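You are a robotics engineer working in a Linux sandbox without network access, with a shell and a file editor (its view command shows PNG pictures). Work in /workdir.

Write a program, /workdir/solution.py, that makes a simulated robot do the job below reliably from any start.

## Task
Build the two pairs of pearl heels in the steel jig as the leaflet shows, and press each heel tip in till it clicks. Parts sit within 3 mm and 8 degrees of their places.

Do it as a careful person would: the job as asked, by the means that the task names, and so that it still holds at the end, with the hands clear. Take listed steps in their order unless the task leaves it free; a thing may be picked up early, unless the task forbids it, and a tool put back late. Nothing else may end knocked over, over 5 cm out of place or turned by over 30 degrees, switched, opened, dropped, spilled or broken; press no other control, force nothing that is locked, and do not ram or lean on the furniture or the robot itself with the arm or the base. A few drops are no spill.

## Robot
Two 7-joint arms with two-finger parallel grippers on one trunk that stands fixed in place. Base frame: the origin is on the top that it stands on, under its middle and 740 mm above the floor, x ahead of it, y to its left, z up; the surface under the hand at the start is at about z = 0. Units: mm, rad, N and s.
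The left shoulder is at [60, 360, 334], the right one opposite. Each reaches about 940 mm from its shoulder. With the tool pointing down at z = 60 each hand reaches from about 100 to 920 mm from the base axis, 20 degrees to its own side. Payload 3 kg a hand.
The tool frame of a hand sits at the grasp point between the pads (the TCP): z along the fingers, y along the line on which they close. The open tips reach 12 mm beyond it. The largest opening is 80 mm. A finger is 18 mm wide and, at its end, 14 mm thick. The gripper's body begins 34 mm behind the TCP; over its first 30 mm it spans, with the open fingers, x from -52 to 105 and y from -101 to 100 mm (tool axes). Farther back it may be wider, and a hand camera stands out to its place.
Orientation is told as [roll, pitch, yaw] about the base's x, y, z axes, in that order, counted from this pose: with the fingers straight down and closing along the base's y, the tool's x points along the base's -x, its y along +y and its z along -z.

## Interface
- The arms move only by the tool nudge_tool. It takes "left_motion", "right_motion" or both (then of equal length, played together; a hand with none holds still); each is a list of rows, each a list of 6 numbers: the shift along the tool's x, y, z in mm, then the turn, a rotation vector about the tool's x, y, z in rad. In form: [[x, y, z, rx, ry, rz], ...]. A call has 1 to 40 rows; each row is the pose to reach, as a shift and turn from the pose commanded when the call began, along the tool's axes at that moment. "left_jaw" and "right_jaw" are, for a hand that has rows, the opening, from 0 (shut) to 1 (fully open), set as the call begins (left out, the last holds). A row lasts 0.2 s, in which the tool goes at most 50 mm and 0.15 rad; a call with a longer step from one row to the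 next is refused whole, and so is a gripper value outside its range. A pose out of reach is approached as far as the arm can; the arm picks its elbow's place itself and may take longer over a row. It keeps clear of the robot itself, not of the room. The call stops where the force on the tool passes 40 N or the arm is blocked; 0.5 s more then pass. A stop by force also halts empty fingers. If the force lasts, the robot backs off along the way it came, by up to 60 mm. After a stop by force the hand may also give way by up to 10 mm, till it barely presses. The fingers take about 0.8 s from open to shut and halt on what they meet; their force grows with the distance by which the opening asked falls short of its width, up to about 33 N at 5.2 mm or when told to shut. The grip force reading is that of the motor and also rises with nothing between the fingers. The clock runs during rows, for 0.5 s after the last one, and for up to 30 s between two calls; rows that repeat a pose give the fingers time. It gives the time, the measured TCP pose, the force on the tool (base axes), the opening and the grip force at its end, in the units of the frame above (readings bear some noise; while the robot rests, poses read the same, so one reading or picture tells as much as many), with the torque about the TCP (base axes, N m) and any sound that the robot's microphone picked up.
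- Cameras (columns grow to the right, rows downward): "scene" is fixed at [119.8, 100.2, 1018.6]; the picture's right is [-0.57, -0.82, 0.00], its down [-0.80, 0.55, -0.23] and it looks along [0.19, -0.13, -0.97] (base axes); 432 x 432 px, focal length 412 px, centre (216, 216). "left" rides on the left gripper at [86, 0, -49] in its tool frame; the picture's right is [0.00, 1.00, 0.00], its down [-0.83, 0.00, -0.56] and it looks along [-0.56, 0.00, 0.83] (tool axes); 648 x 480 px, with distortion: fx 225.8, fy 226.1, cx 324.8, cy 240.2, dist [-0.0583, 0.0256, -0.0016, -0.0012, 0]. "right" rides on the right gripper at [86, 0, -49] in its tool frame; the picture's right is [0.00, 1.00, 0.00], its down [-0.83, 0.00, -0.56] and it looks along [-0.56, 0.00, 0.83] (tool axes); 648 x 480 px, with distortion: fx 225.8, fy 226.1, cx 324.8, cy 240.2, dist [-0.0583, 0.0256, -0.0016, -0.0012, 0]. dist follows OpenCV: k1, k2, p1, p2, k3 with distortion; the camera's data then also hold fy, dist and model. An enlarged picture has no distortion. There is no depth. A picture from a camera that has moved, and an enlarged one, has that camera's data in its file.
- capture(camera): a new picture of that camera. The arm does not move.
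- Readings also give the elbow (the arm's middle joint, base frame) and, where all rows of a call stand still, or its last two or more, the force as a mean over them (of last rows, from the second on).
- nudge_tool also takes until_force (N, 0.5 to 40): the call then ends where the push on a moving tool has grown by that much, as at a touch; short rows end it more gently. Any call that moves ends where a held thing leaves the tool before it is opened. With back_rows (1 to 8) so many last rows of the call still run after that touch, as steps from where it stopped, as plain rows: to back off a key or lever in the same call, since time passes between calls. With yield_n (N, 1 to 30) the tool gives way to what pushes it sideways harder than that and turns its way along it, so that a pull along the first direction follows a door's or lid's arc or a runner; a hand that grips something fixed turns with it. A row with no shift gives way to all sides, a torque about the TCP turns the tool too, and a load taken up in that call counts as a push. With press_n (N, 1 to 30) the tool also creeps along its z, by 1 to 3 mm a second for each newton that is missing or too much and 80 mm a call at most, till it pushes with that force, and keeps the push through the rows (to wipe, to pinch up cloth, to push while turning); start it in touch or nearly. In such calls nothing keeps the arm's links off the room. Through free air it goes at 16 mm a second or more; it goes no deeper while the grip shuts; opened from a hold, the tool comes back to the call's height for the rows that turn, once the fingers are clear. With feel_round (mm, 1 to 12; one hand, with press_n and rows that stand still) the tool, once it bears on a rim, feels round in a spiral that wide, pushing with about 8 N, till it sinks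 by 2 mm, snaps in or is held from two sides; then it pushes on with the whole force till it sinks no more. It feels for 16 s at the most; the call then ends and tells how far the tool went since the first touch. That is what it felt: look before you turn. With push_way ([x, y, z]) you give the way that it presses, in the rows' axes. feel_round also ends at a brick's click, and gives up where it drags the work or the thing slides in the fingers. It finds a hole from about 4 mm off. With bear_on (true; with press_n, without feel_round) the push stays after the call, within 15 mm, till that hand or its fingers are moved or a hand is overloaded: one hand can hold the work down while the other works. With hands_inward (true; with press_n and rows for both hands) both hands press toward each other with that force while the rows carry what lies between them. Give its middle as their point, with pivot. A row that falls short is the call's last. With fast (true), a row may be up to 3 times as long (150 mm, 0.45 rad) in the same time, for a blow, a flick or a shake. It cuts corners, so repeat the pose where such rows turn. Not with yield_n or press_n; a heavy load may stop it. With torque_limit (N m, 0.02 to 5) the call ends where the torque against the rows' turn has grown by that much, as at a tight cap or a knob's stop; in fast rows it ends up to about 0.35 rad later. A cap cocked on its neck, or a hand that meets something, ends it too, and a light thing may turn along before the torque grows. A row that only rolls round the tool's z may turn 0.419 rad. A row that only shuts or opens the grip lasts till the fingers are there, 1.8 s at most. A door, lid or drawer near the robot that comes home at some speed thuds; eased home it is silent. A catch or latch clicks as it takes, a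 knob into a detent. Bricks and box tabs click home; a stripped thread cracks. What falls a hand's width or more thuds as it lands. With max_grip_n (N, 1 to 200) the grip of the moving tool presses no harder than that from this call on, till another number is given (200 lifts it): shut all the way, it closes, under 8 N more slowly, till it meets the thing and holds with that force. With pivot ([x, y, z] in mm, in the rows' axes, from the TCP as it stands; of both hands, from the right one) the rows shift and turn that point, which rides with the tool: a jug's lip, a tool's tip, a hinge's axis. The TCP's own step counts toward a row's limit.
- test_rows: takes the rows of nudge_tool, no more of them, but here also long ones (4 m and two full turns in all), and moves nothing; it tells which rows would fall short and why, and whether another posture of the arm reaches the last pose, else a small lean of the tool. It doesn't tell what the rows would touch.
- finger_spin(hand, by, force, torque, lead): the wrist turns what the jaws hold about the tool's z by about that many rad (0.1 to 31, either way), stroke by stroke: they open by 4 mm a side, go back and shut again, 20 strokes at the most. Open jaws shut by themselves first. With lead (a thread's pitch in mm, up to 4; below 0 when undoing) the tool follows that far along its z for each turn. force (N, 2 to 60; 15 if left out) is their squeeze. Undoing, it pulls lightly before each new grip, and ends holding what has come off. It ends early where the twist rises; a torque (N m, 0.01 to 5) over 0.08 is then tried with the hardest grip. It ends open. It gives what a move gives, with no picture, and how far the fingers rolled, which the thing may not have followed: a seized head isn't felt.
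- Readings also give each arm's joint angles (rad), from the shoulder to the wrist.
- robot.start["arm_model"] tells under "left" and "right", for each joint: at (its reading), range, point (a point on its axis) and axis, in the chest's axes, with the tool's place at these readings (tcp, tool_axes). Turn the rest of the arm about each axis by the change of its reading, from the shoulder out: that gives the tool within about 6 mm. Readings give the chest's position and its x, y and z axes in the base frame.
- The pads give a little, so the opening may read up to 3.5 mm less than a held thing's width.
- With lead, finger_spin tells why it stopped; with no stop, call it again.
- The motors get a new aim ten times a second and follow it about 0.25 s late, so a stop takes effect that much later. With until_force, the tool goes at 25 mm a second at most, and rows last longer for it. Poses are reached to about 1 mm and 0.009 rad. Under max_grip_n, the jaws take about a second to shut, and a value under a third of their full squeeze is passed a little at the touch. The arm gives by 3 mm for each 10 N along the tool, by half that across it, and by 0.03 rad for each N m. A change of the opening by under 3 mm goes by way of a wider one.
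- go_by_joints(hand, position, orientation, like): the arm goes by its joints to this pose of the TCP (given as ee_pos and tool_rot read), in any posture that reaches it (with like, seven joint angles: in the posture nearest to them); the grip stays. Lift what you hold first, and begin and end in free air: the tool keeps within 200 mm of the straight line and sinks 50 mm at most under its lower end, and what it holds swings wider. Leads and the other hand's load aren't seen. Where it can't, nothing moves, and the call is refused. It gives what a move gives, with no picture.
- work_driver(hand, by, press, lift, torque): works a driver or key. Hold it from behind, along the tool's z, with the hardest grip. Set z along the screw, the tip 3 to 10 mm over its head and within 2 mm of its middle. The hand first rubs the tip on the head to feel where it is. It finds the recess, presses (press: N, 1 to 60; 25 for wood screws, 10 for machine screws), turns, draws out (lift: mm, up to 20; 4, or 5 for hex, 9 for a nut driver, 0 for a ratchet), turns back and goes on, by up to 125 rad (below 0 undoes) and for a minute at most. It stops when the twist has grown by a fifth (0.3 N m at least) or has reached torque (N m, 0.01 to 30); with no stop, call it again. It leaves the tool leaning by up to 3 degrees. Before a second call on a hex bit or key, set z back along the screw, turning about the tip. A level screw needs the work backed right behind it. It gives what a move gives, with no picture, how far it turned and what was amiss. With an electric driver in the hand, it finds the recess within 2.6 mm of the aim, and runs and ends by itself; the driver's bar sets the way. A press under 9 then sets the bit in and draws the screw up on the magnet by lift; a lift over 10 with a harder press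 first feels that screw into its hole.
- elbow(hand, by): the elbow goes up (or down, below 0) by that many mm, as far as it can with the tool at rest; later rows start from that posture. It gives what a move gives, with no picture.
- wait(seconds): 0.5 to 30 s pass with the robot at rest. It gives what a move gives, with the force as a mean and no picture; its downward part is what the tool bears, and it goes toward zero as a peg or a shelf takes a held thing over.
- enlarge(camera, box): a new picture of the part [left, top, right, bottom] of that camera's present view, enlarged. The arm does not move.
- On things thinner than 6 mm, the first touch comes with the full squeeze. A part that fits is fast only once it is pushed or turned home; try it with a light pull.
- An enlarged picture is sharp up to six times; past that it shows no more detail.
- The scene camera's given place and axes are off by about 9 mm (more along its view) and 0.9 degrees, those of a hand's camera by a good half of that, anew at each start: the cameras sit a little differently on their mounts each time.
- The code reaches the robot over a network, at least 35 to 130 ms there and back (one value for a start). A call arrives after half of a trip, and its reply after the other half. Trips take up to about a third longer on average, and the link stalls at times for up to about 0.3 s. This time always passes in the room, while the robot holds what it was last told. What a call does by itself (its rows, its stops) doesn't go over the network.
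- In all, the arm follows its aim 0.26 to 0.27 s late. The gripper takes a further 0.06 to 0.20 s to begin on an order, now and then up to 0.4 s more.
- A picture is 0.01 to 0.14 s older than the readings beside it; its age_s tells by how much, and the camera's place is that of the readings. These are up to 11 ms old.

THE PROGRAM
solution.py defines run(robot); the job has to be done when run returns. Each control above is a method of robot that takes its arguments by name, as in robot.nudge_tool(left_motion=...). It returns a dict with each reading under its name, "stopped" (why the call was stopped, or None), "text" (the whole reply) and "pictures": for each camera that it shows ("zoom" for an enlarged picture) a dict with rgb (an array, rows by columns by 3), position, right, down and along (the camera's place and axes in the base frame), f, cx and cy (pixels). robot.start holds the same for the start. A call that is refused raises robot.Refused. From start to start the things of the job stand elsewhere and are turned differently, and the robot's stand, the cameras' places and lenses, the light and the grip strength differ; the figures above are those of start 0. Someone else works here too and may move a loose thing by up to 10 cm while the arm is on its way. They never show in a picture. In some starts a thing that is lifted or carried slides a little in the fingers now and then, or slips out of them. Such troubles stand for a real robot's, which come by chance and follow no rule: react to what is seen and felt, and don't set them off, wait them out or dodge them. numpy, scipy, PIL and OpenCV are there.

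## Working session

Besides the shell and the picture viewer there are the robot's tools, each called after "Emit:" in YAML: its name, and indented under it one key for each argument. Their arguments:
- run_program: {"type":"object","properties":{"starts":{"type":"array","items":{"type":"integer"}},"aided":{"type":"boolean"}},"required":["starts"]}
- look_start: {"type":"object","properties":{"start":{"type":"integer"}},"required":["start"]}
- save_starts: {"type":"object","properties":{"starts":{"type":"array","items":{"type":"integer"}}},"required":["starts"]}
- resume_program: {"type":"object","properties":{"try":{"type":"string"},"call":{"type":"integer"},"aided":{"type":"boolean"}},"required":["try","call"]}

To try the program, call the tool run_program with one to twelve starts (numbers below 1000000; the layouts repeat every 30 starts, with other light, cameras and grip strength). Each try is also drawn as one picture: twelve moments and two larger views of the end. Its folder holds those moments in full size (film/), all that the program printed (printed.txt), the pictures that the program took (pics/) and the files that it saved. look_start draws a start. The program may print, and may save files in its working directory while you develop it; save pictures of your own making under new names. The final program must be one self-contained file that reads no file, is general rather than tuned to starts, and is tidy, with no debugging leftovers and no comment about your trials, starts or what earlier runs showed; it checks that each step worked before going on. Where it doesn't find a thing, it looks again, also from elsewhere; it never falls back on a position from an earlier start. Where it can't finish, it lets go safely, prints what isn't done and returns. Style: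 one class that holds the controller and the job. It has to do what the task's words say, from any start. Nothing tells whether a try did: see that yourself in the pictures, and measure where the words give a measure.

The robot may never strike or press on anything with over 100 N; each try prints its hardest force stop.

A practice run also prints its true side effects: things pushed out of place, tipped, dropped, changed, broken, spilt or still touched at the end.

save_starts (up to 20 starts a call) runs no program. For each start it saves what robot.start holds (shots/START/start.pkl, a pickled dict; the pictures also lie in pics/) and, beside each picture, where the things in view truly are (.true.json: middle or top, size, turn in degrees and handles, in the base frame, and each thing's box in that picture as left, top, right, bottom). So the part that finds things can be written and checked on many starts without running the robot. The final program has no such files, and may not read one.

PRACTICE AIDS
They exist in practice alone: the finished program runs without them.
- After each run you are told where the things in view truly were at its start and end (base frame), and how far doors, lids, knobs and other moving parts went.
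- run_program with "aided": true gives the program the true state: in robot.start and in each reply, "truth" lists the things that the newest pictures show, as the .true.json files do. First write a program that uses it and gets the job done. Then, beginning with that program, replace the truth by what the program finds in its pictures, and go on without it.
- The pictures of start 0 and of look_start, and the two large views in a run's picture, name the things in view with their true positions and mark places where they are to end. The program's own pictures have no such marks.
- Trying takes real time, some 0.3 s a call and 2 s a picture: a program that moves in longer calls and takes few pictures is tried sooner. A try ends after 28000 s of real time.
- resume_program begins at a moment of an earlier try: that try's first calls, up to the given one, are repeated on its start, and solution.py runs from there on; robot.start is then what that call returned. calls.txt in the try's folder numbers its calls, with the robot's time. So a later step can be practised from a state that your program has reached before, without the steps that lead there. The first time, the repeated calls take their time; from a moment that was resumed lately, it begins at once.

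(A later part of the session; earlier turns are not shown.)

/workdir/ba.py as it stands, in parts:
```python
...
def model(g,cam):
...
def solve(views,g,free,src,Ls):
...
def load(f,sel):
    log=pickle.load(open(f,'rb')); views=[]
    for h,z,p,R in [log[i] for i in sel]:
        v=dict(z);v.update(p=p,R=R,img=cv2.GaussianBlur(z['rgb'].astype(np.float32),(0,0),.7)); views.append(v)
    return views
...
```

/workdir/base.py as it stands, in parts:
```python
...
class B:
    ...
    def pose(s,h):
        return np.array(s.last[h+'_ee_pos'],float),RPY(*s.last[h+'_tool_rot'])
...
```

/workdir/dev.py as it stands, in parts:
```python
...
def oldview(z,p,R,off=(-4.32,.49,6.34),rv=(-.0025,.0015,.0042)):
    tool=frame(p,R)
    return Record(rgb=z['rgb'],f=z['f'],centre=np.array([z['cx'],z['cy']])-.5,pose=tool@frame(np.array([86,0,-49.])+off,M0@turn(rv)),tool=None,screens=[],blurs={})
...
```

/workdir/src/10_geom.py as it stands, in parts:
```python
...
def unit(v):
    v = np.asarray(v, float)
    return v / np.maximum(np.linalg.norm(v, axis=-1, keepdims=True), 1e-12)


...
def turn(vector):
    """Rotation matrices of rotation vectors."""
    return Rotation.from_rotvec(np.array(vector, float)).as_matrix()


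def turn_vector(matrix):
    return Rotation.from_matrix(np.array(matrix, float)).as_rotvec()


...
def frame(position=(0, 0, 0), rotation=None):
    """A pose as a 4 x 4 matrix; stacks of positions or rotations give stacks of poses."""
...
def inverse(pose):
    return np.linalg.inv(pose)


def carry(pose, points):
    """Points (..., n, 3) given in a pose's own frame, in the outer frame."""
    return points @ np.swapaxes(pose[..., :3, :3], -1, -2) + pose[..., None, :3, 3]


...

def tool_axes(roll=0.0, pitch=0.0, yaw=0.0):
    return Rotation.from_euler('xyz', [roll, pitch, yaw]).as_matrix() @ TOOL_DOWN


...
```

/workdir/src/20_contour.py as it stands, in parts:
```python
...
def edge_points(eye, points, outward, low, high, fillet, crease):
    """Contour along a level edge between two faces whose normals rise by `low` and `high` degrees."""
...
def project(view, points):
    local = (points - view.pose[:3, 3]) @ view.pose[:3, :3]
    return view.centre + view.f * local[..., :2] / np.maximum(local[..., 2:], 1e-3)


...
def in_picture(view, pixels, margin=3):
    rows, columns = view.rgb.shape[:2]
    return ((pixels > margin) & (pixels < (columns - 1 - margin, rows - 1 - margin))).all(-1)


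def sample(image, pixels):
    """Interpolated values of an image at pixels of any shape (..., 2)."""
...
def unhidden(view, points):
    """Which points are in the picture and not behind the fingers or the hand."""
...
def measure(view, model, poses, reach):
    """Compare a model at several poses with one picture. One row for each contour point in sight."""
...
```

View /workdir/v/a.png

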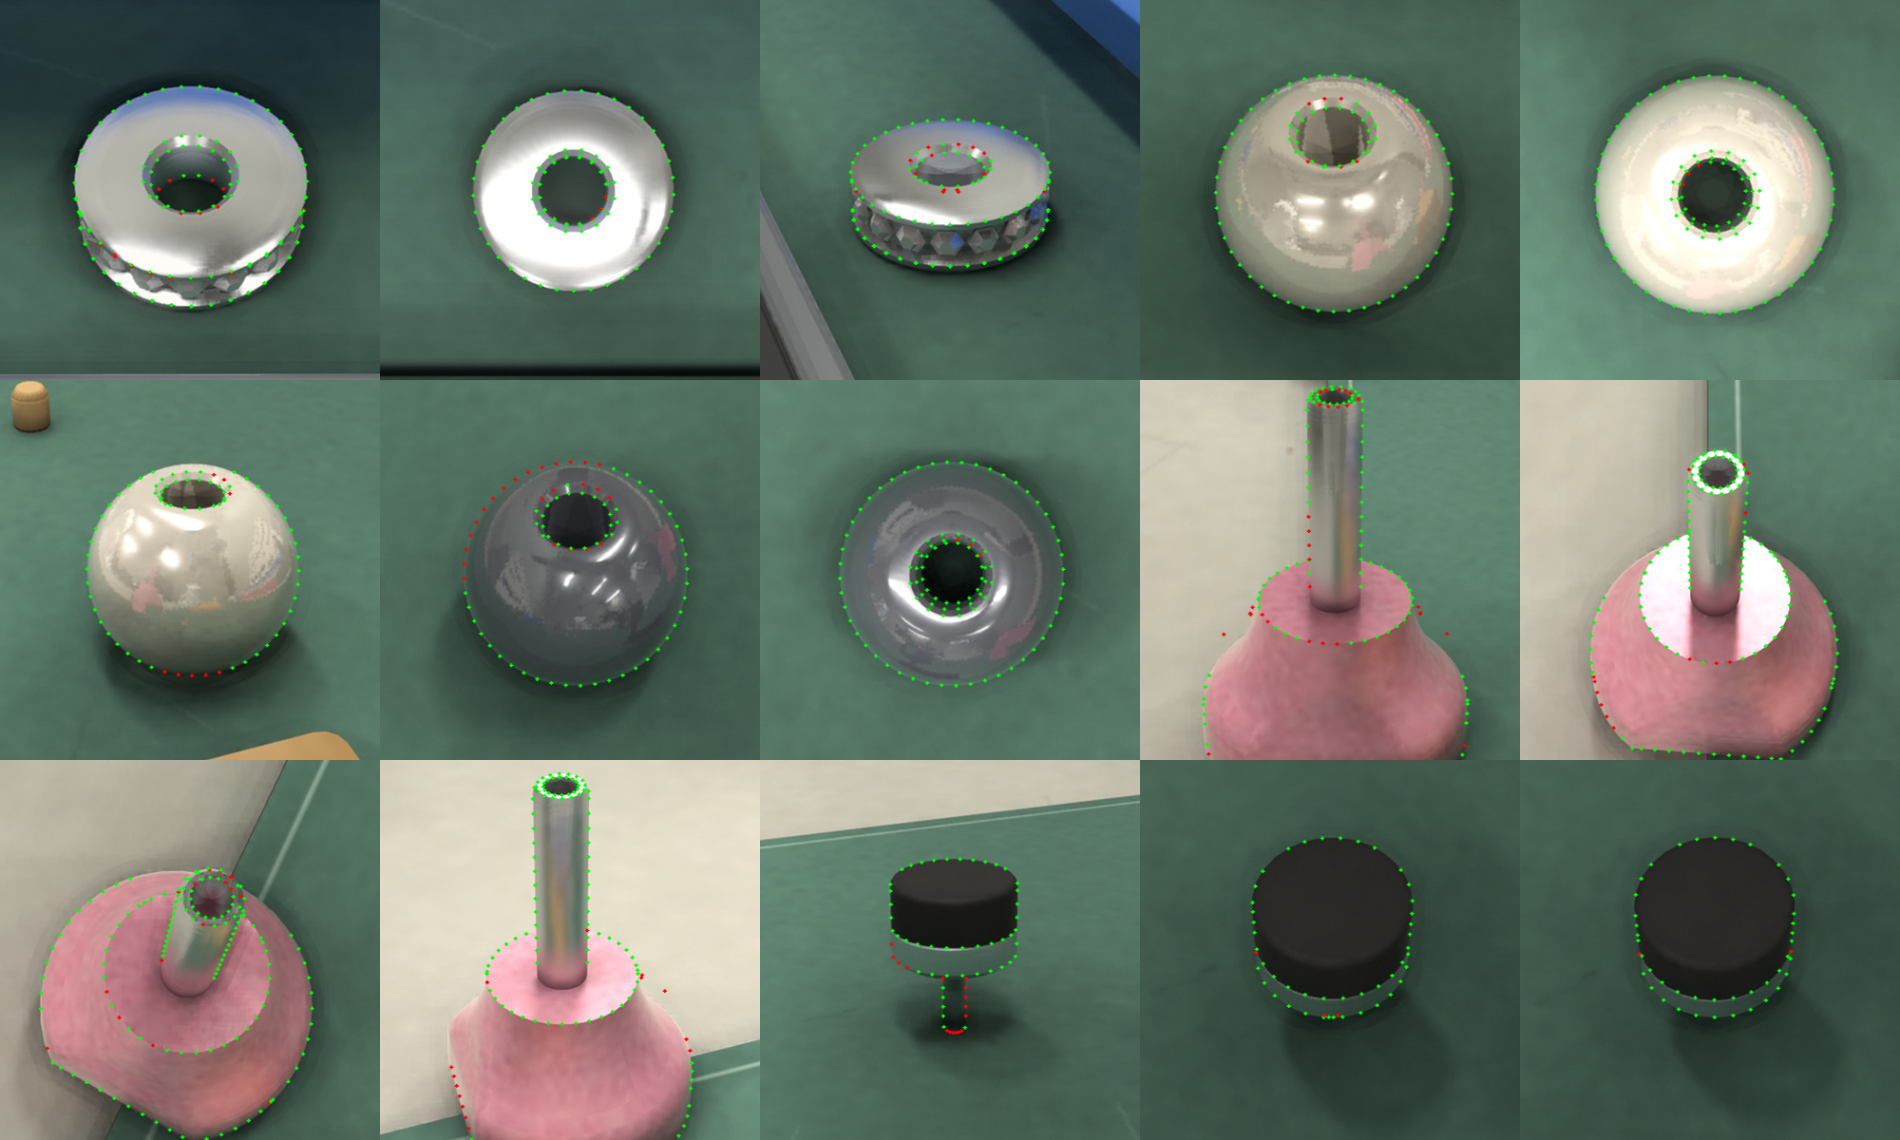

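```bash
cd /workdir; cat > prof.py <<'E'
from dev import *
V=[oldview(z,p,R) for h,z,p,R in pickle.load(open('runs/006_start0/log.pkl','rb'))]
for vi,c in ((6,[182.28,102.86,9]),(9,[182.41,103.02,9])):
    v=V[vi]; im=v.rgb.astype(np.float32); pk=cv2.GaussianBlur(((im[...,0]-im[...,1])>18).astype(np.float32),(0,0),1)
    th=np.radians(np.arange(-125,126,2)+86); out=[]
    for z in range(0,27,2):
        for r in np.arange(23,10,-.1):
            P=np.c_[r*np.cos(th),r*np.sin(th),th*0+z]+c; uv=project(v,P); ok=in_picture(v,uv)&(abs(uv[:,0]-project(v,np.array([c]))[0,0])>60)
            if (sample(pk,uv)[ok]>.5).all(): break
        out.append((z,round(float(r),1)))
    print(out)
E
python3 prof.py
cat > src/00_head.py <<'E'
"""Build two pairs of pearl heels in the steel jig, in the order of the leaflet.

Lengths are in mm. A pose is a 4 x 4 matrix in the base frame. Things are found by fitting their
contours to enlarged pictures of the hand cameras, which are first calibrated on the jig.
"""
import heapq
from functools import partial
from types import SimpleNamespace as Record

import cv2
import numpy as np
from scipy import sparse
from scipy.spatial.transform import Rotation

HANDS = ('left', 'right')
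UP = np.array([0.0, 0.0, 1.0])
TOOL_DOWN = np.diag([-1.0, 1.0, -1.0])
RAY_STEPS = np.array([0.8, 1.6, 3, 5, 7.5, 10, 14, 19, 25, 32, 40])

# The kit. The jig's frame lies on the table, under the middle of the row of pockets; y runs along the row.
MAT_TOP, POCKET_FLOOR, POCKET_RIM, POST_SHOULDER, POST_TOP = 9.0, 19.8, 22.2, 34.0, 46.0
POCKET_YS, POST_Y = (87.0, 29.0, -29.0, -87.0), 132.0
POCKET_RADIUS, POCKET_FLAT = 22.5, 18.3
KEEPER_HALF = np.array([26.0, 146.0, 4.0])
SHOULDER, TUBE_TOP = 26.0, 60.0

# Turned parts, with z along the axis. outer, bore: (z, radius). flat: how far from the axis the -x side is cut.
# rims: (radius, z, fillet, rise of the two faces' normals, shows as a crease, polarity).
# flanks: (radius, z, rise of the normal, length). grip: the stretch of the axis that the pads take hold of.
# floor: the fingers stay above this z.
SHAPES = {
    'block': Record(
        flat=17.4, ball=0, width=8.0, grip=(37.0, 55.0), floor=29.0, bottom=0.0, top=60.0, middle=20.0,
        outer=[(0, 21.4), (8, 21.4), (12, 19.8), (16, 16.2), (20, 13.5), (25.9, 11.7), (26, 4), (60, 3.8)],
        bore=[(50, -1), (57, 1.6), (60, 2.5)],
        rims=[(21.5, 0.2, 0.2, -90, 0, 0, 0), (17.9, 6.6, 3.8, 0, 40, 0, 0), (12.0, 25.9, 0, 15, 90, 1, 0),
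              (3.45, 60.1, 0, 35, 90, 1, 0), (2.5, 60.1, 0, 90, 150, 1, -1), (3.97, 59.2, 0, 0, 35, 0, 0)],
        flanks=[(21.7, z, 0, 2) for z in (2, 4, 6)] + [(3.97, z, 0, 2.5) for z in np.arange(28, 59, 2.5)]),
    'ring': Record(
        flat=99, ball=0, width=25.0, grip=(-3.7, 3.7), floor=-3.0, bottom=-3.75, top=3.75, middle=0.0,
        outer=[(-3.7, 10), (-2.8, 12.5), (2.8, 12.5), (3.7, 10)],
        bore=[(-3.7, 5.2), (-2.9, 4.4), (2.9, 4.4), (3.7, 5.2)],
        rims=[(12.05, 2.8, 0.5, -30, 80, 0, 0), (12.05, -2.8, 0.5, -80, 30, 0, 0),
              (12.55, 3.0, 0, -90, 0, 1, 0), (12.55, -3.0, 0, 0, 90, 1, 0),
              (5.17, 3.7, 0, 90, 135, 1, 0), (4.38, 2.9, 0, 135, 180, 1, 0),
              (5.17, -3.7, 0, -90, -135, 1, 0), (4.38, -2.9, 0, -135, -180, 1, 0)],
        flanks=[]),
    'pearl': Record(
        flat=99, ball=14.98, width=30.0, grip=(-5.0, 5.0), floor=-12.0, bottom=-13.0, top=13.0, middle=0.0,
        outer=[(z, np.sqrt(15 ** 2 - z ** 2) - 0.1) for z in np.linspace(-13, 13, 15)],
        bore=[(-13, 5.2), (-12.2, 4.4), (12.2, 4.4), (13, 5.2)],
        rims=[(5.17, 13.0, 0, 90, 135, 1, 0), (4.38, 12.2, 0, 135, 180, 1, -1), (7.2, 13.0, 0, 60, 90, 0, 0),
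              (5.17, -13.0, 0, -90, -135, 1, 0), (4.38, -12.2, 0, -135, -180, 1, -1), (7.2, -13.0, 0, -90, -60, 0, 0)],
        flanks=[]),
    'tip': Record(
        flat=99, ball=0, width=18.0, grip=(-5.5, 5.5), floor=-9.5, bottom=-17.4, top=6.0, middle=0.0,
        outer=[(-17.4, 1.6), (-5.5, 1.6), (-5.4, 8.7), (6, 8.7)], bore=[(0, -1)],
        rims=[(7.65, 4.7, 1.3, 0, 90, 0, 0), (8.95, -1.3, 0, -1, 1, 1, -1), (8.65, -5.2, 0.3, -90, 0, 1, 0),
              (0.6, -16.4, 1.0, -90, 0, 0, 0)],
        flanks=[(8.95, z, 0, 2) for z in (-4, 0, 2, 4)] + [(1.6, z, 0, 1.5) for z in np.arange(-15.5, -6, 1.5)]),
}
E
cat > src/25_models.py <<'E'


def straight(start, end, count):
    """Points along a line; the material lies to its left."""
    start, end = np.array(start, float), np.array(end, float)
    way = unit(end - start)
    points = start + (end - start) * ((np.arange(count) + 0.5) / count)[:, None]
    return points, np.tile([way[1], -way[0]], (count, 1)), np.full(count, np.linalg.norm(end - start) / count)


def hollow(y, radius, count, span=np.pi):
    """Points round a hole on the y axis."""
    azimuth = span * (2 * (np.arange(count) + 0.5) / count - 1)
    around = np.c_[np.cos(azimuth), np.sin(azimuth)]
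    return (0, y) + radius * around, -around, np.full(count, 2 * span * radius / count)


def level_edges(*edges):
    """A model out of (outline, z, rise of the two faces' normals, crease, polarity)."""
    table = np.vstack([np.c_[points, np.full(len(points), z), outward, 0 * length, length, np.tile(rest, (len(points), 1))]
                       for (points, outward, length), z, *rest in edges])

    def contour(eye):
        low, high, crease, polarity = table[:, 7:].T
        return edge_points(eye, table[:, :3], table[:, 3:6], low, high, 0 * low, crease > 0) + (polarity, table[:, 6])
    return contour


def jig_model(pockets=POCKET_YS):
    walls = [straight((-30, 116), (-30, -116), 60), straight((30, -116), (30, 116), 60),
             straight((-28, -116), (28, -116), 14), straight((28, 116), (-28, 116), 14)]
    for y in pockets:
        walls += [hollow(y, POCKET_RADIUS, 40, 2.35), straight((-POCKET_FLAT, y - 10), (-POCKET_FLAT, y + 10), 8)]
    label = [straight((-45, 108), (-45, 8), 24), straight((-32, 8), (-32, 108), 24),
             straight((-44, 8), (-33, 8), 5), straight((-33, 108), (-44, 108), 5)]
    return level_edges(*[(wall, POCKET_RIM, 0, 90, 0, 1) for wall in walls],
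                       *[(wall, POCKET_FLOOR, -1, 1, 1, -1) for wall in walls],
                       *[(side, POCKET_FLOOR - 0.4, 89, 91, 1, 0) for side in label])


def keeper_model():
    x, y, z = KEEPER_HALF
    sides = [straight((-x, y - 8), (-x, 8 - y), 56), straight((x, 8 - y), (x, y - 8), 56),
             straight((8 - x, -y), (x - 8, -y), 10), straight((x - 8, y), (8 - x, y), 10)]
    holes = [hollow(at, 17.1, 32) for at in POCKET_YS]
    eyes = [hollow(at, 4.5, 14) for at in (POST_Y, -POST_Y)]
    return level_edges(*[(edge, z, 0, 90, 1, 0) for edge in sides + holes + eyes],
                       *[(edge, -z, -90, 0, 0, 0) for edge in sides + holes])


MODELS = {kind: partial(part_contour, shape) for kind, shape in SHAPES.items()}
MODELS.update(keeper=keeper_model(), jig=jig_model())


def held_near(target, shift, lean, spin=0.0):
    """A prior for fit(): the pose lies within `shift` mm (along the target's axes), `lean` and `spin` rad of a target."""
    weights = 1 / np.r_[np.broadcast_to(shift, 3), np.broadcast_to(lean, 2), spin or np.inf]
    axes = target[:3, :3].T

    def equations(poses):
        rows = np.zeros((len(poses), 6, 6))
        rows[:, :3, :3], rows[:, 3:, 3:] = axes, axes
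        twist = turn_vector(target[:3, :3] @ np.swapaxes(poses[:, :3, :3], 1, 2)) if spin else np.cross(poses[:, :3, 2], axes[2])
        gap = np.c_[(target[:3, 3] - poses[:, :3, 3]) @ axes.T, twist @ axes.T]
        return rows * weights[:, None], gap * weights
    return equations


def calibrate(views, mount, jig, reaches):
    """The camera's true mount on the tool and the jig's pose, from pictures of the jig taken from several sides."""
    for reach in reaches:
        rows, offset, clarity = [], [], []
        for view in views:
            view.pose = view.tool @ mount
            found = measure(view, MODELS['jig'], jig[None], reach)
            points, across = carry(inverse(view.pose), found.points), found.across @ view.pose[:3, :3]
            rows.append(np.c_[-across, -np.cross(points, across),
                              found.across, np.cross(found.points - jig[:3, 3], found.across)])
            offset.append(found.offset)
            clarity.append(found.clarity)
        rows, offset, clarity = np.vstack(rows), np.concatenate(offset), np.concatenate(clarity)
        stiffness = np.array([0.2, 0.2, 0.2, 1e4, 1e4, 1e4, 0.01, 0.01, 300, 3e7, 3e7, 100]) * max(1, reach) ** 2
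        wanted = np.r_[np.zeros(8), -jig[2, 3], np.cross(jig[:3, 2], UP)[:2], 0]
        miss = offset
        for spread in (0.6, 0.4, 0.3, 0.3):
            weight = clarity / (1 + (miss / (spread * reach)) ** 2) ** 2
            step = np.linalg.solve(rows.T @ (rows * weight[:, None]) + np.diag(stiffness),
                                   rows.T @ (weight * offset) + stiffness * wanted)
            miss = offset - rows @ step
        mount = mount @ frame(step[:3], turn(step[3:6]))
        jig = frame(jig[:3, 3] + step[6:9], turn(step[9:]) @ jig[:3, :3])
    for view in views:
        view.pose = view.tool @ mount
    return mount, jig, np.mean((clarity > 0.4) & (abs(miss) < 0.3))


def top_view(view, corner, size, pixel, height):
    """The picture laid onto a level plane (rows along x, columns along y), and where it has content."""
    x, y = np.meshgrid(*(start + np.arange(0, length, pixel) for start, length in zip(corner, size)), indexing='ij')
    points = np.stack([x, y, np.full_like(x, height)], -1)
    scale = view.f / np.linalg.norm(view.pose[:3, 3] - points.mean((0, 1)))
    image = cv2.GaussianBlur(view.rgb.astype(np.float32), (0, 0), max(0.4 * pixel * scale, 0.3))
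    return sample(image, project(view, points)), unhidden(view, points.reshape(-1, 3)).reshape(x.shape)


def colour_features(rgb):
    """Brightness, greenness and blueness of colours, all as logarithms."""
    red, green, blue = np.moveaxis(np.log(np.asarray(rgb, np.float32) + 12), -1, 0)
    return np.stack([(red + green + blue) / 3, green - (red + blue) / 2 + 0.3 * (blue - red), blue - (red + green) / 2], -1)


def spot_jig(view):
    """The level pose at which the jig's pattern on the green mat best matches a picture, and how well."""
    corner, pixel = np.array([100.0, -800.0]), 2.0
    image, valid = top_view(view, corner, (520, 1600), pixel, POCKET_RIM)
    features = colour_features(image)
    layers = [np.where(valid, layer, np.median(layer[valid]) if valid.any() else 0).astype(np.float32)
              for layer in (features[..., 0], np.clip(features[..., 1], 0, 0.25))]
    noise = np.random.default_rng(0).normal(0, 0.02, valid.shape).astype(np.float32)
    best = (-1, None)
    for yaw in np.radians(np.arange(-15, 16, 2.5)):
        grid = np.stack(np.meshgrid(np.arange(-70, 71, pixel), np.arange(-174, 175, pixel), indexing='ij'), -1)
        x, y = np.moveaxis(grid @ turn(UP * yaw)[:2, :2], -1, 0)
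        steel, nest = (abs(x + 5) < 41) & (abs(y) < 150), (abs(x) < 30) & (abs(y) < 116)
        pocket = (np.hypot(x, abs(abs(y) - 58) - 29) < POCKET_RADIUS) & (x > -POCKET_FLAT)
        patterns = (0.4 + 0.6 * steel - 1.0 * nest + 0.8 * pocket, 1.0 - steel)
        match = sum(cv2.matchTemplate(layer + noise, pattern.astype(np.float32), cv2.TM_CCOEFF_NORMED)
                    for layer, pattern in zip(layers, patterns)) / 2
        if match.max() > best[0]:
            cell = np.array(np.unravel_index(match.argmax(), match.shape))
            best = (match.max(), frame(np.r_[corner + cell * pixel + (70, 174), 0], turn(UP * yaw)))
    return best
E
cat > src/40_arm.py <<'E'


# ---------------------------------------------------------------- arm, hand and room
# The robot is modelled by balls (x, y, z, radius), the room by boxes and upright cylinders.

def finger_balls(opening):
    tip = [(x, y, z, 2.0) for x in (-7, 0, 7) for y in (2, 7, 12) for z in (10, 3, -4)]
    shank = [(x, y, z, 5.5) for x in (-5, 5) for y, z in ((11, -11), (15, -19), (20, -27))]
    one = np.array(tip + shank) + (0, opening / 2, 0, 0)
    return np.vstack([one, one * (1, -1, 1, 1)])


HAND_BALLS = np.array(
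    [(x, y, -41, 7) for x in (-14, 0, 14) for y in np.linspace(-94, 94, 19)]
    + [(0, y, z, 23) for y in np.linspace(-79, 79, 9) for z in (-60, -88)]
    + [(x, y, z, 8) for x in (-45, -32) for y in (-10, 0, 10) for z in (-53, -77)]
    + [(92, y, -63, 20) for y in (-4, 4)] + [(65, 0, -78, 9), (45, 0, -88, 9)]
    + [(0, 0, z, 48) for z in (-135, -175, -215, -250)] + [(0, y, -132, 26) for y in (-72, 72)], float)


def hand_screens(opening):
    """Boxes, in the tool's frame, that hide things from the hand's camera."""
    side = opening / 2
    boxes = [((-9.6, side - 0.5, -7), (9.6, side + 15, 12.6)), ((-11, side + 5, -18), (11, side + 22, -5)),
             ((-11, side + 10, -40), (11, side + 29, -17))]
    boxes += [((a[0], -b[1], a[2]), (b[0], -a[1], b[2])) for a, b in boxes]
    return np.array(boxes + [((-23, -103, -110), (23, 103, -33))], float)


def make_arm(model, chest):
    """Joint axes and balls of one arm at its start posture."""
    points, axes = carry(chest, np.array(model['point'])), unit(model['axis']) @ chest[:3, :3].T
    tool = chest @ frame(model['tcp'], Rotation.from_matrix(np.transpose(model['tool_axes'])).as_matrix())
    shoulder, elbow, wrist = points[1], points[3], points[5]
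    upper, fore = unit(points[2] - shoulder), axes[4] * np.sign(axes[4] @ (wrist - elbow))
    balls = [(0, shoulder * (1, 1, 0) + (x, 0, z), r)
             for x, z, r in ((-8, 10, 84), (-70, 30, 90), (0, 75, 68), (0, 130, 60), (0, 180, 60), (0, 230, 62), (0, 280, 64))]
    balls += [(1, shoulder + axes[1] * side, 60) for side in (-68, 0, 68)]
    balls += [(2, shoulder + upper * along, 60) for along in (70, 130, 190, 250)]
    balls += [(3, elbow + axes[3] * side, 60) for side in (-52, 52)]
    balls += [(5, wrist - fore * back + axes[5] * side, r) for back, side, r in (
        (340, 0, 60), (280, 0, 56), (225, 0, 54), (165, 45, 42), (110, 72, 36), (55, 80, 40), (0, 78, 52))]
    balls += [(6, wrist, 54), (6, (wrist + tool[:3, 3] - 207 * tool[:3, 2]) / 2, 52)]
    link, centre, radius = (np.array(column) for column in zip(*balls))
    low, high = np.transpose(model['range'])
    return Record(at=np.array(model['at']), low=low, high=high, points=points, axes=axes, tool=tool, base=shoulder * (1, 1, 0),
                  link=link, centre=centre, radius=radius.astype(float), yaw_sign=np.sign(axes[0, 2]))


def link_poses(arm, joints):
    """How each link (n, 8) has moved from the start posture."""
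    links = [np.tile(np.eye(4), (len(joints), 1, 1))]
    for k in range(7):
        skew = np.cross(np.eye(3), arm.axes[k])
        angle = (joints[:, k] - arm.at[k])[:, None, None]
        rotation = np.eye(3) + np.sin(angle) * skew + (1 - np.cos(angle)) * (skew @ skew)
        links.append(links[-1] @ frame(arm.points[k] - rotation @ arm.points[k], rotation))
    return np.stack(links, 1)


def tool_pose(arm, joints):
    return link_poses(arm, np.atleast_2d(joints))[:, 7] @ arm.tool


def arm_balls(arm, joints):
    """Centres of the arm's balls (n, m, 3) and the tool's poses."""
    links = link_poses(arm, np.atleast_2d(joints))
    moved = links[:, arm.link]
    return np.einsum('nmij,mj->nmi', moved[..., :3, :3], arm.centre) + moved[..., :3, 3], links[:, 7] @ arm.tool


def solve_joints(arm, goals, joints, rounds=30, margin=0.06):
    """Joint angles for the goals, from the given ones on, and which goals they reach."""
    joints = np.array(joints, float)
    for _ in range(rounds + 1):
        links = link_poses(arm, joints)
        tool = links[:, 7] @ arm.tool
        error = np.c_[(goals[..., :3, 3] - tool[:, :3, 3]) / 300,
                      turn_vector(goals[..., :3, :3] @ np.swapaxes(tool[:, :3, :3], 1, 2))]
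        if abs(error).max() < 2e-4:
            break
        axes = np.einsum('nkij,kj->nki', links[:, :7, :3, :3], arm.axes)
        points = np.einsum('nkij,kj->nki', links[:, :7, :3, :3], arm.points) + links[:, :7, :3, 3]
        columns = np.concatenate([np.cross(axes, tool[:, None, :3, 3] - points) / 300, axes], 2)
        for _ in range(2):
            step = (columns @ np.linalg.solve(np.swapaxes(columns, 1, 2) @ columns + 4e-4 * np.eye(6), error[..., None]))[..., 0]
            stuck = ((joints <= arm.low + margin) & (step < 0)) | ((joints >= arm.high - margin) & (step > 0))
            if not stuck.any():
                break
            columns = columns * ~stuck[..., None]
        step /= np.maximum(1, abs(step).max(1, keepdims=True) / 0.5)
        joints = np.clip(joints + step, arm.low + margin, arm.high - margin)
    return joints, np.linalg.norm(error, axis=1) < 3e-3


def ball_gaps(centres, radii, others, other_radii):
    """The smallest gap between two sets of balls, for each posture."""
    squares = dot(centres, centres)[..., None] + dot(others, others)[..., None, :] - 2 * centres @ np.swapaxes(others, -1, -2)
    return (np.sqrt(np.maximum(squares, 0)) - radii[:, None] - other_radii).min((-1, -2))


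def box(pose, low, high):
    low, high = np.array(low, float), np.array(high, float)
    return Record(pose=pose @ frame((low + high) / 2), half=(high - low) / 2, round=False)


def cylinder(pose, radius, low, high):
    return Record(pose=pose @ frame(UP * (low + high) / 2), half=np.array([radius, radius, (high - low) / 2]), round=True)


def solids_of(kind, pose):
    if kind == 'keeper':
        return [box(pose, -KEEPER_HALF, KEEPER_HALF)]
    tiers = {'block': [(21.7, 0, 12), (17, 12, 19), (13, 19, SHOULDER), (4, SHOULDER, TUBE_TOP)],
             'ring': [(12.5, -3.75, 3.75)], 'pearl': [(15, -7, 7), (12.5, -13, 13)],
             'tip': [(9, -5.5, 6), (1.6, -17.4, -5.5)], 'clutter': [(16, -15, 15)]}[kind]
    return [cylinder(pose, *tier) for tier in tiers]


def balls_of(kind):
    """Balls that stand for a carried thing, in its own frame."""
    if kind == 'keeper':
        return np.array([(x, y, 0, 6) for x in (-21, 0, 21) for y in np.linspace(-141, 141, 19)], float)
    return np.array({'block': [(14 * np.cos(a), 14 * np.sin(a), 7, 8) for a in np.arange(8) * np.pi / 4],
                     'ring': [(8 * np.cos(a), 8 * np.sin(a), 0, 4.5) for a in np.arange(8) * np.pi / 4],
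                     'pearl': [(0, 0, 0, 15)], 'tip': [(0, 0, 0, 10), (0, 0, -14, 3.5)]}[kind], float)


def room_gaps(solids, centres, radii):
    """The smallest gap between balls (n, m, 3) and the solids or the table, for each of the n; at most 40 mm."""
    gaps = np.minimum(centres[..., 2] - radii, 40.0)
    low, high = centres.min((0, 1)) - radii.max() - 40, centres.max((0, 1)) + radii.max() + 40
    for solid in solids:
        middle, extent = solid.pose[:3, 3], abs(solid.pose[:3, :3]) @ solid.half
        if (middle + extent < low).any() or (middle - extent > high).any():
            continue
        near = (abs(centres - middle) < extent + 40 + radii[:, None]).all(-1)
        local = abs((centres[near] - middle) @ solid.pose[:3, :3])
        excess = np.c_[np.hypot(local[:, 0], local[:, 1]), local[:, 2]] - solid.half[1:] if solid.round else local - solid.half
        distance = np.linalg.norm(np.maximum(excess, 0), axis=1) + np.minimum(excess.max(1), 0)
        gaps[near] = np.minimum(gaps[near], distance - np.broadcast_to(radii, near.shape)[near])
    return gaps.min(1)


def fixtures(jig):
    """What stands fixed round the jig: mat, jig, tip rack, pegs, leaflet, wall and the bench beside the mat."""
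    leaflet = jig @ frame((170, -14, 0), turn((0, 0.35, 0)))
    solids = [box(jig, (-170, -420, 0), (170, 420, MAT_TOP)), box(jig, (-46, -150, 0), (36, 150, POCKET_FLOOR)),
              box(jig, (-30, -116, 0), (30, 116, POCKET_RIM)), box(jig, (-128, -99, 0), (-102, 99, 21)),
              box(leaflet, (0, -218, -40), (200, 218, 290)), box(jig, (370, -1500, 0), (900, 1500, 1500)),
              box(jig, (30, 540, 0), (400, 1500, 230)), box(jig, (-400, 500, 0), (400, 1500, 15))]
    for y in (POST_Y, -POST_Y):
        solids += [cylinder(jig @ frame((0, y, 0)), 8, 0, POST_SHOULDER), cylinder(jig @ frame((0, y, 0)), 4, 0, POST_TOP),
                   box(jig, (93, y * 0.83 - 7, 0), (137, y * 0.83 + 7, 21))]
    return solids + [cylinder(jig @ frame((-115, y, 0)), 4, 0, 19) for y in (-270, -200, 200, 270)]
E
python3 -c "
from dev import *
import json
for i in range(20):
    s=pickle.load(open(f'shots/{i}/start.pkl','rb')); z=s['pictures']['scene']
    v=Record(rgb=z['rgb'],f=z['f'],centre=np.array([z['cx'],z['cy']])-.5,pose=frame(z['position'],np.c_[z['right'],z['down'],z['along']]),tool=None,screens=[],blurs={})
    sc,T=spot_jig(v); k=[t for t in json.load(open(f'shots/{i}/pics/000_scene.true.json'))['things'] if t['name']=='keeper plate'][0]
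    print(i,round(float(sc),2),T[:2,3],np.degrees(np.arctan2(T[1,0],T[0,0])).round(1),k['centre'][1],'dist' in z,end=' | ')
"
```

```text
[(0, 19.2), (2, 19.9), (4, 20.7), (6, 21.2), (8, 20.3), (10, 18.6), (12, 17.0), (14, 15.8), (16, 14.7), (18, 13.7), (20, 12.8), (22, 12.1), (24, 11.9), (26, 11.8)]
[(0, 19.3), (2, 20.1), (4, 20.9), (6, 21.3), (8, 21.1), (10, 19.6), (12, 18.0), (14, 16.5), (16, 15.2), (18, 14.1), (20, 13.3), (22, 12.6), (24, 12.2), (26, 11.9)]
0 0.87 [338.   6.] 0.0 4.0 False | 1 0.76 [358. 116.] 0.0 104.0 False | 2 0.78 [ 362. -280.] 0.0 -296.0 False | 3 0.74 [ 346. -296.] 0.0 -296.0 False | 4 0.86 [356. 124.] 0.0 104.0 False | 5 0.91 [332.   8.] 0.0 4.0 False | 6 0.82 [ 340. -300.] 0.0 -296.0 False | 7 0.81 [372.   4.] 0.0 4.0 False | 8 0.81 [ 338. -196.] 0.0 -196.0 False | 9 0.77 [370.  -8.] 0.0 4.0 False | 10 0.84 [346. -24.] 0.0 4.0 False | 11 0.76 [ 354. -386.] 0.0 -396.0 False | 12 0.83 [342. -98.] 0.0 -96.0 False | 13 0.88 [358.   6.] 0.0 4.0 False | 14 0.9 [352. 102.] 0.0 104.0 False | 15 0.86 [362.  12.] 0.0 4.0 False | 16 0.73 [ 332. -210.] 0.0 -196.0 False | 17 0.87 [366.  -6.] 0.0 4.0 False | 18 0.78 [356.  90.] 0.0 104.0 False | 19 0.85 [354. 132.] 0.0 104.0 False | 
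```

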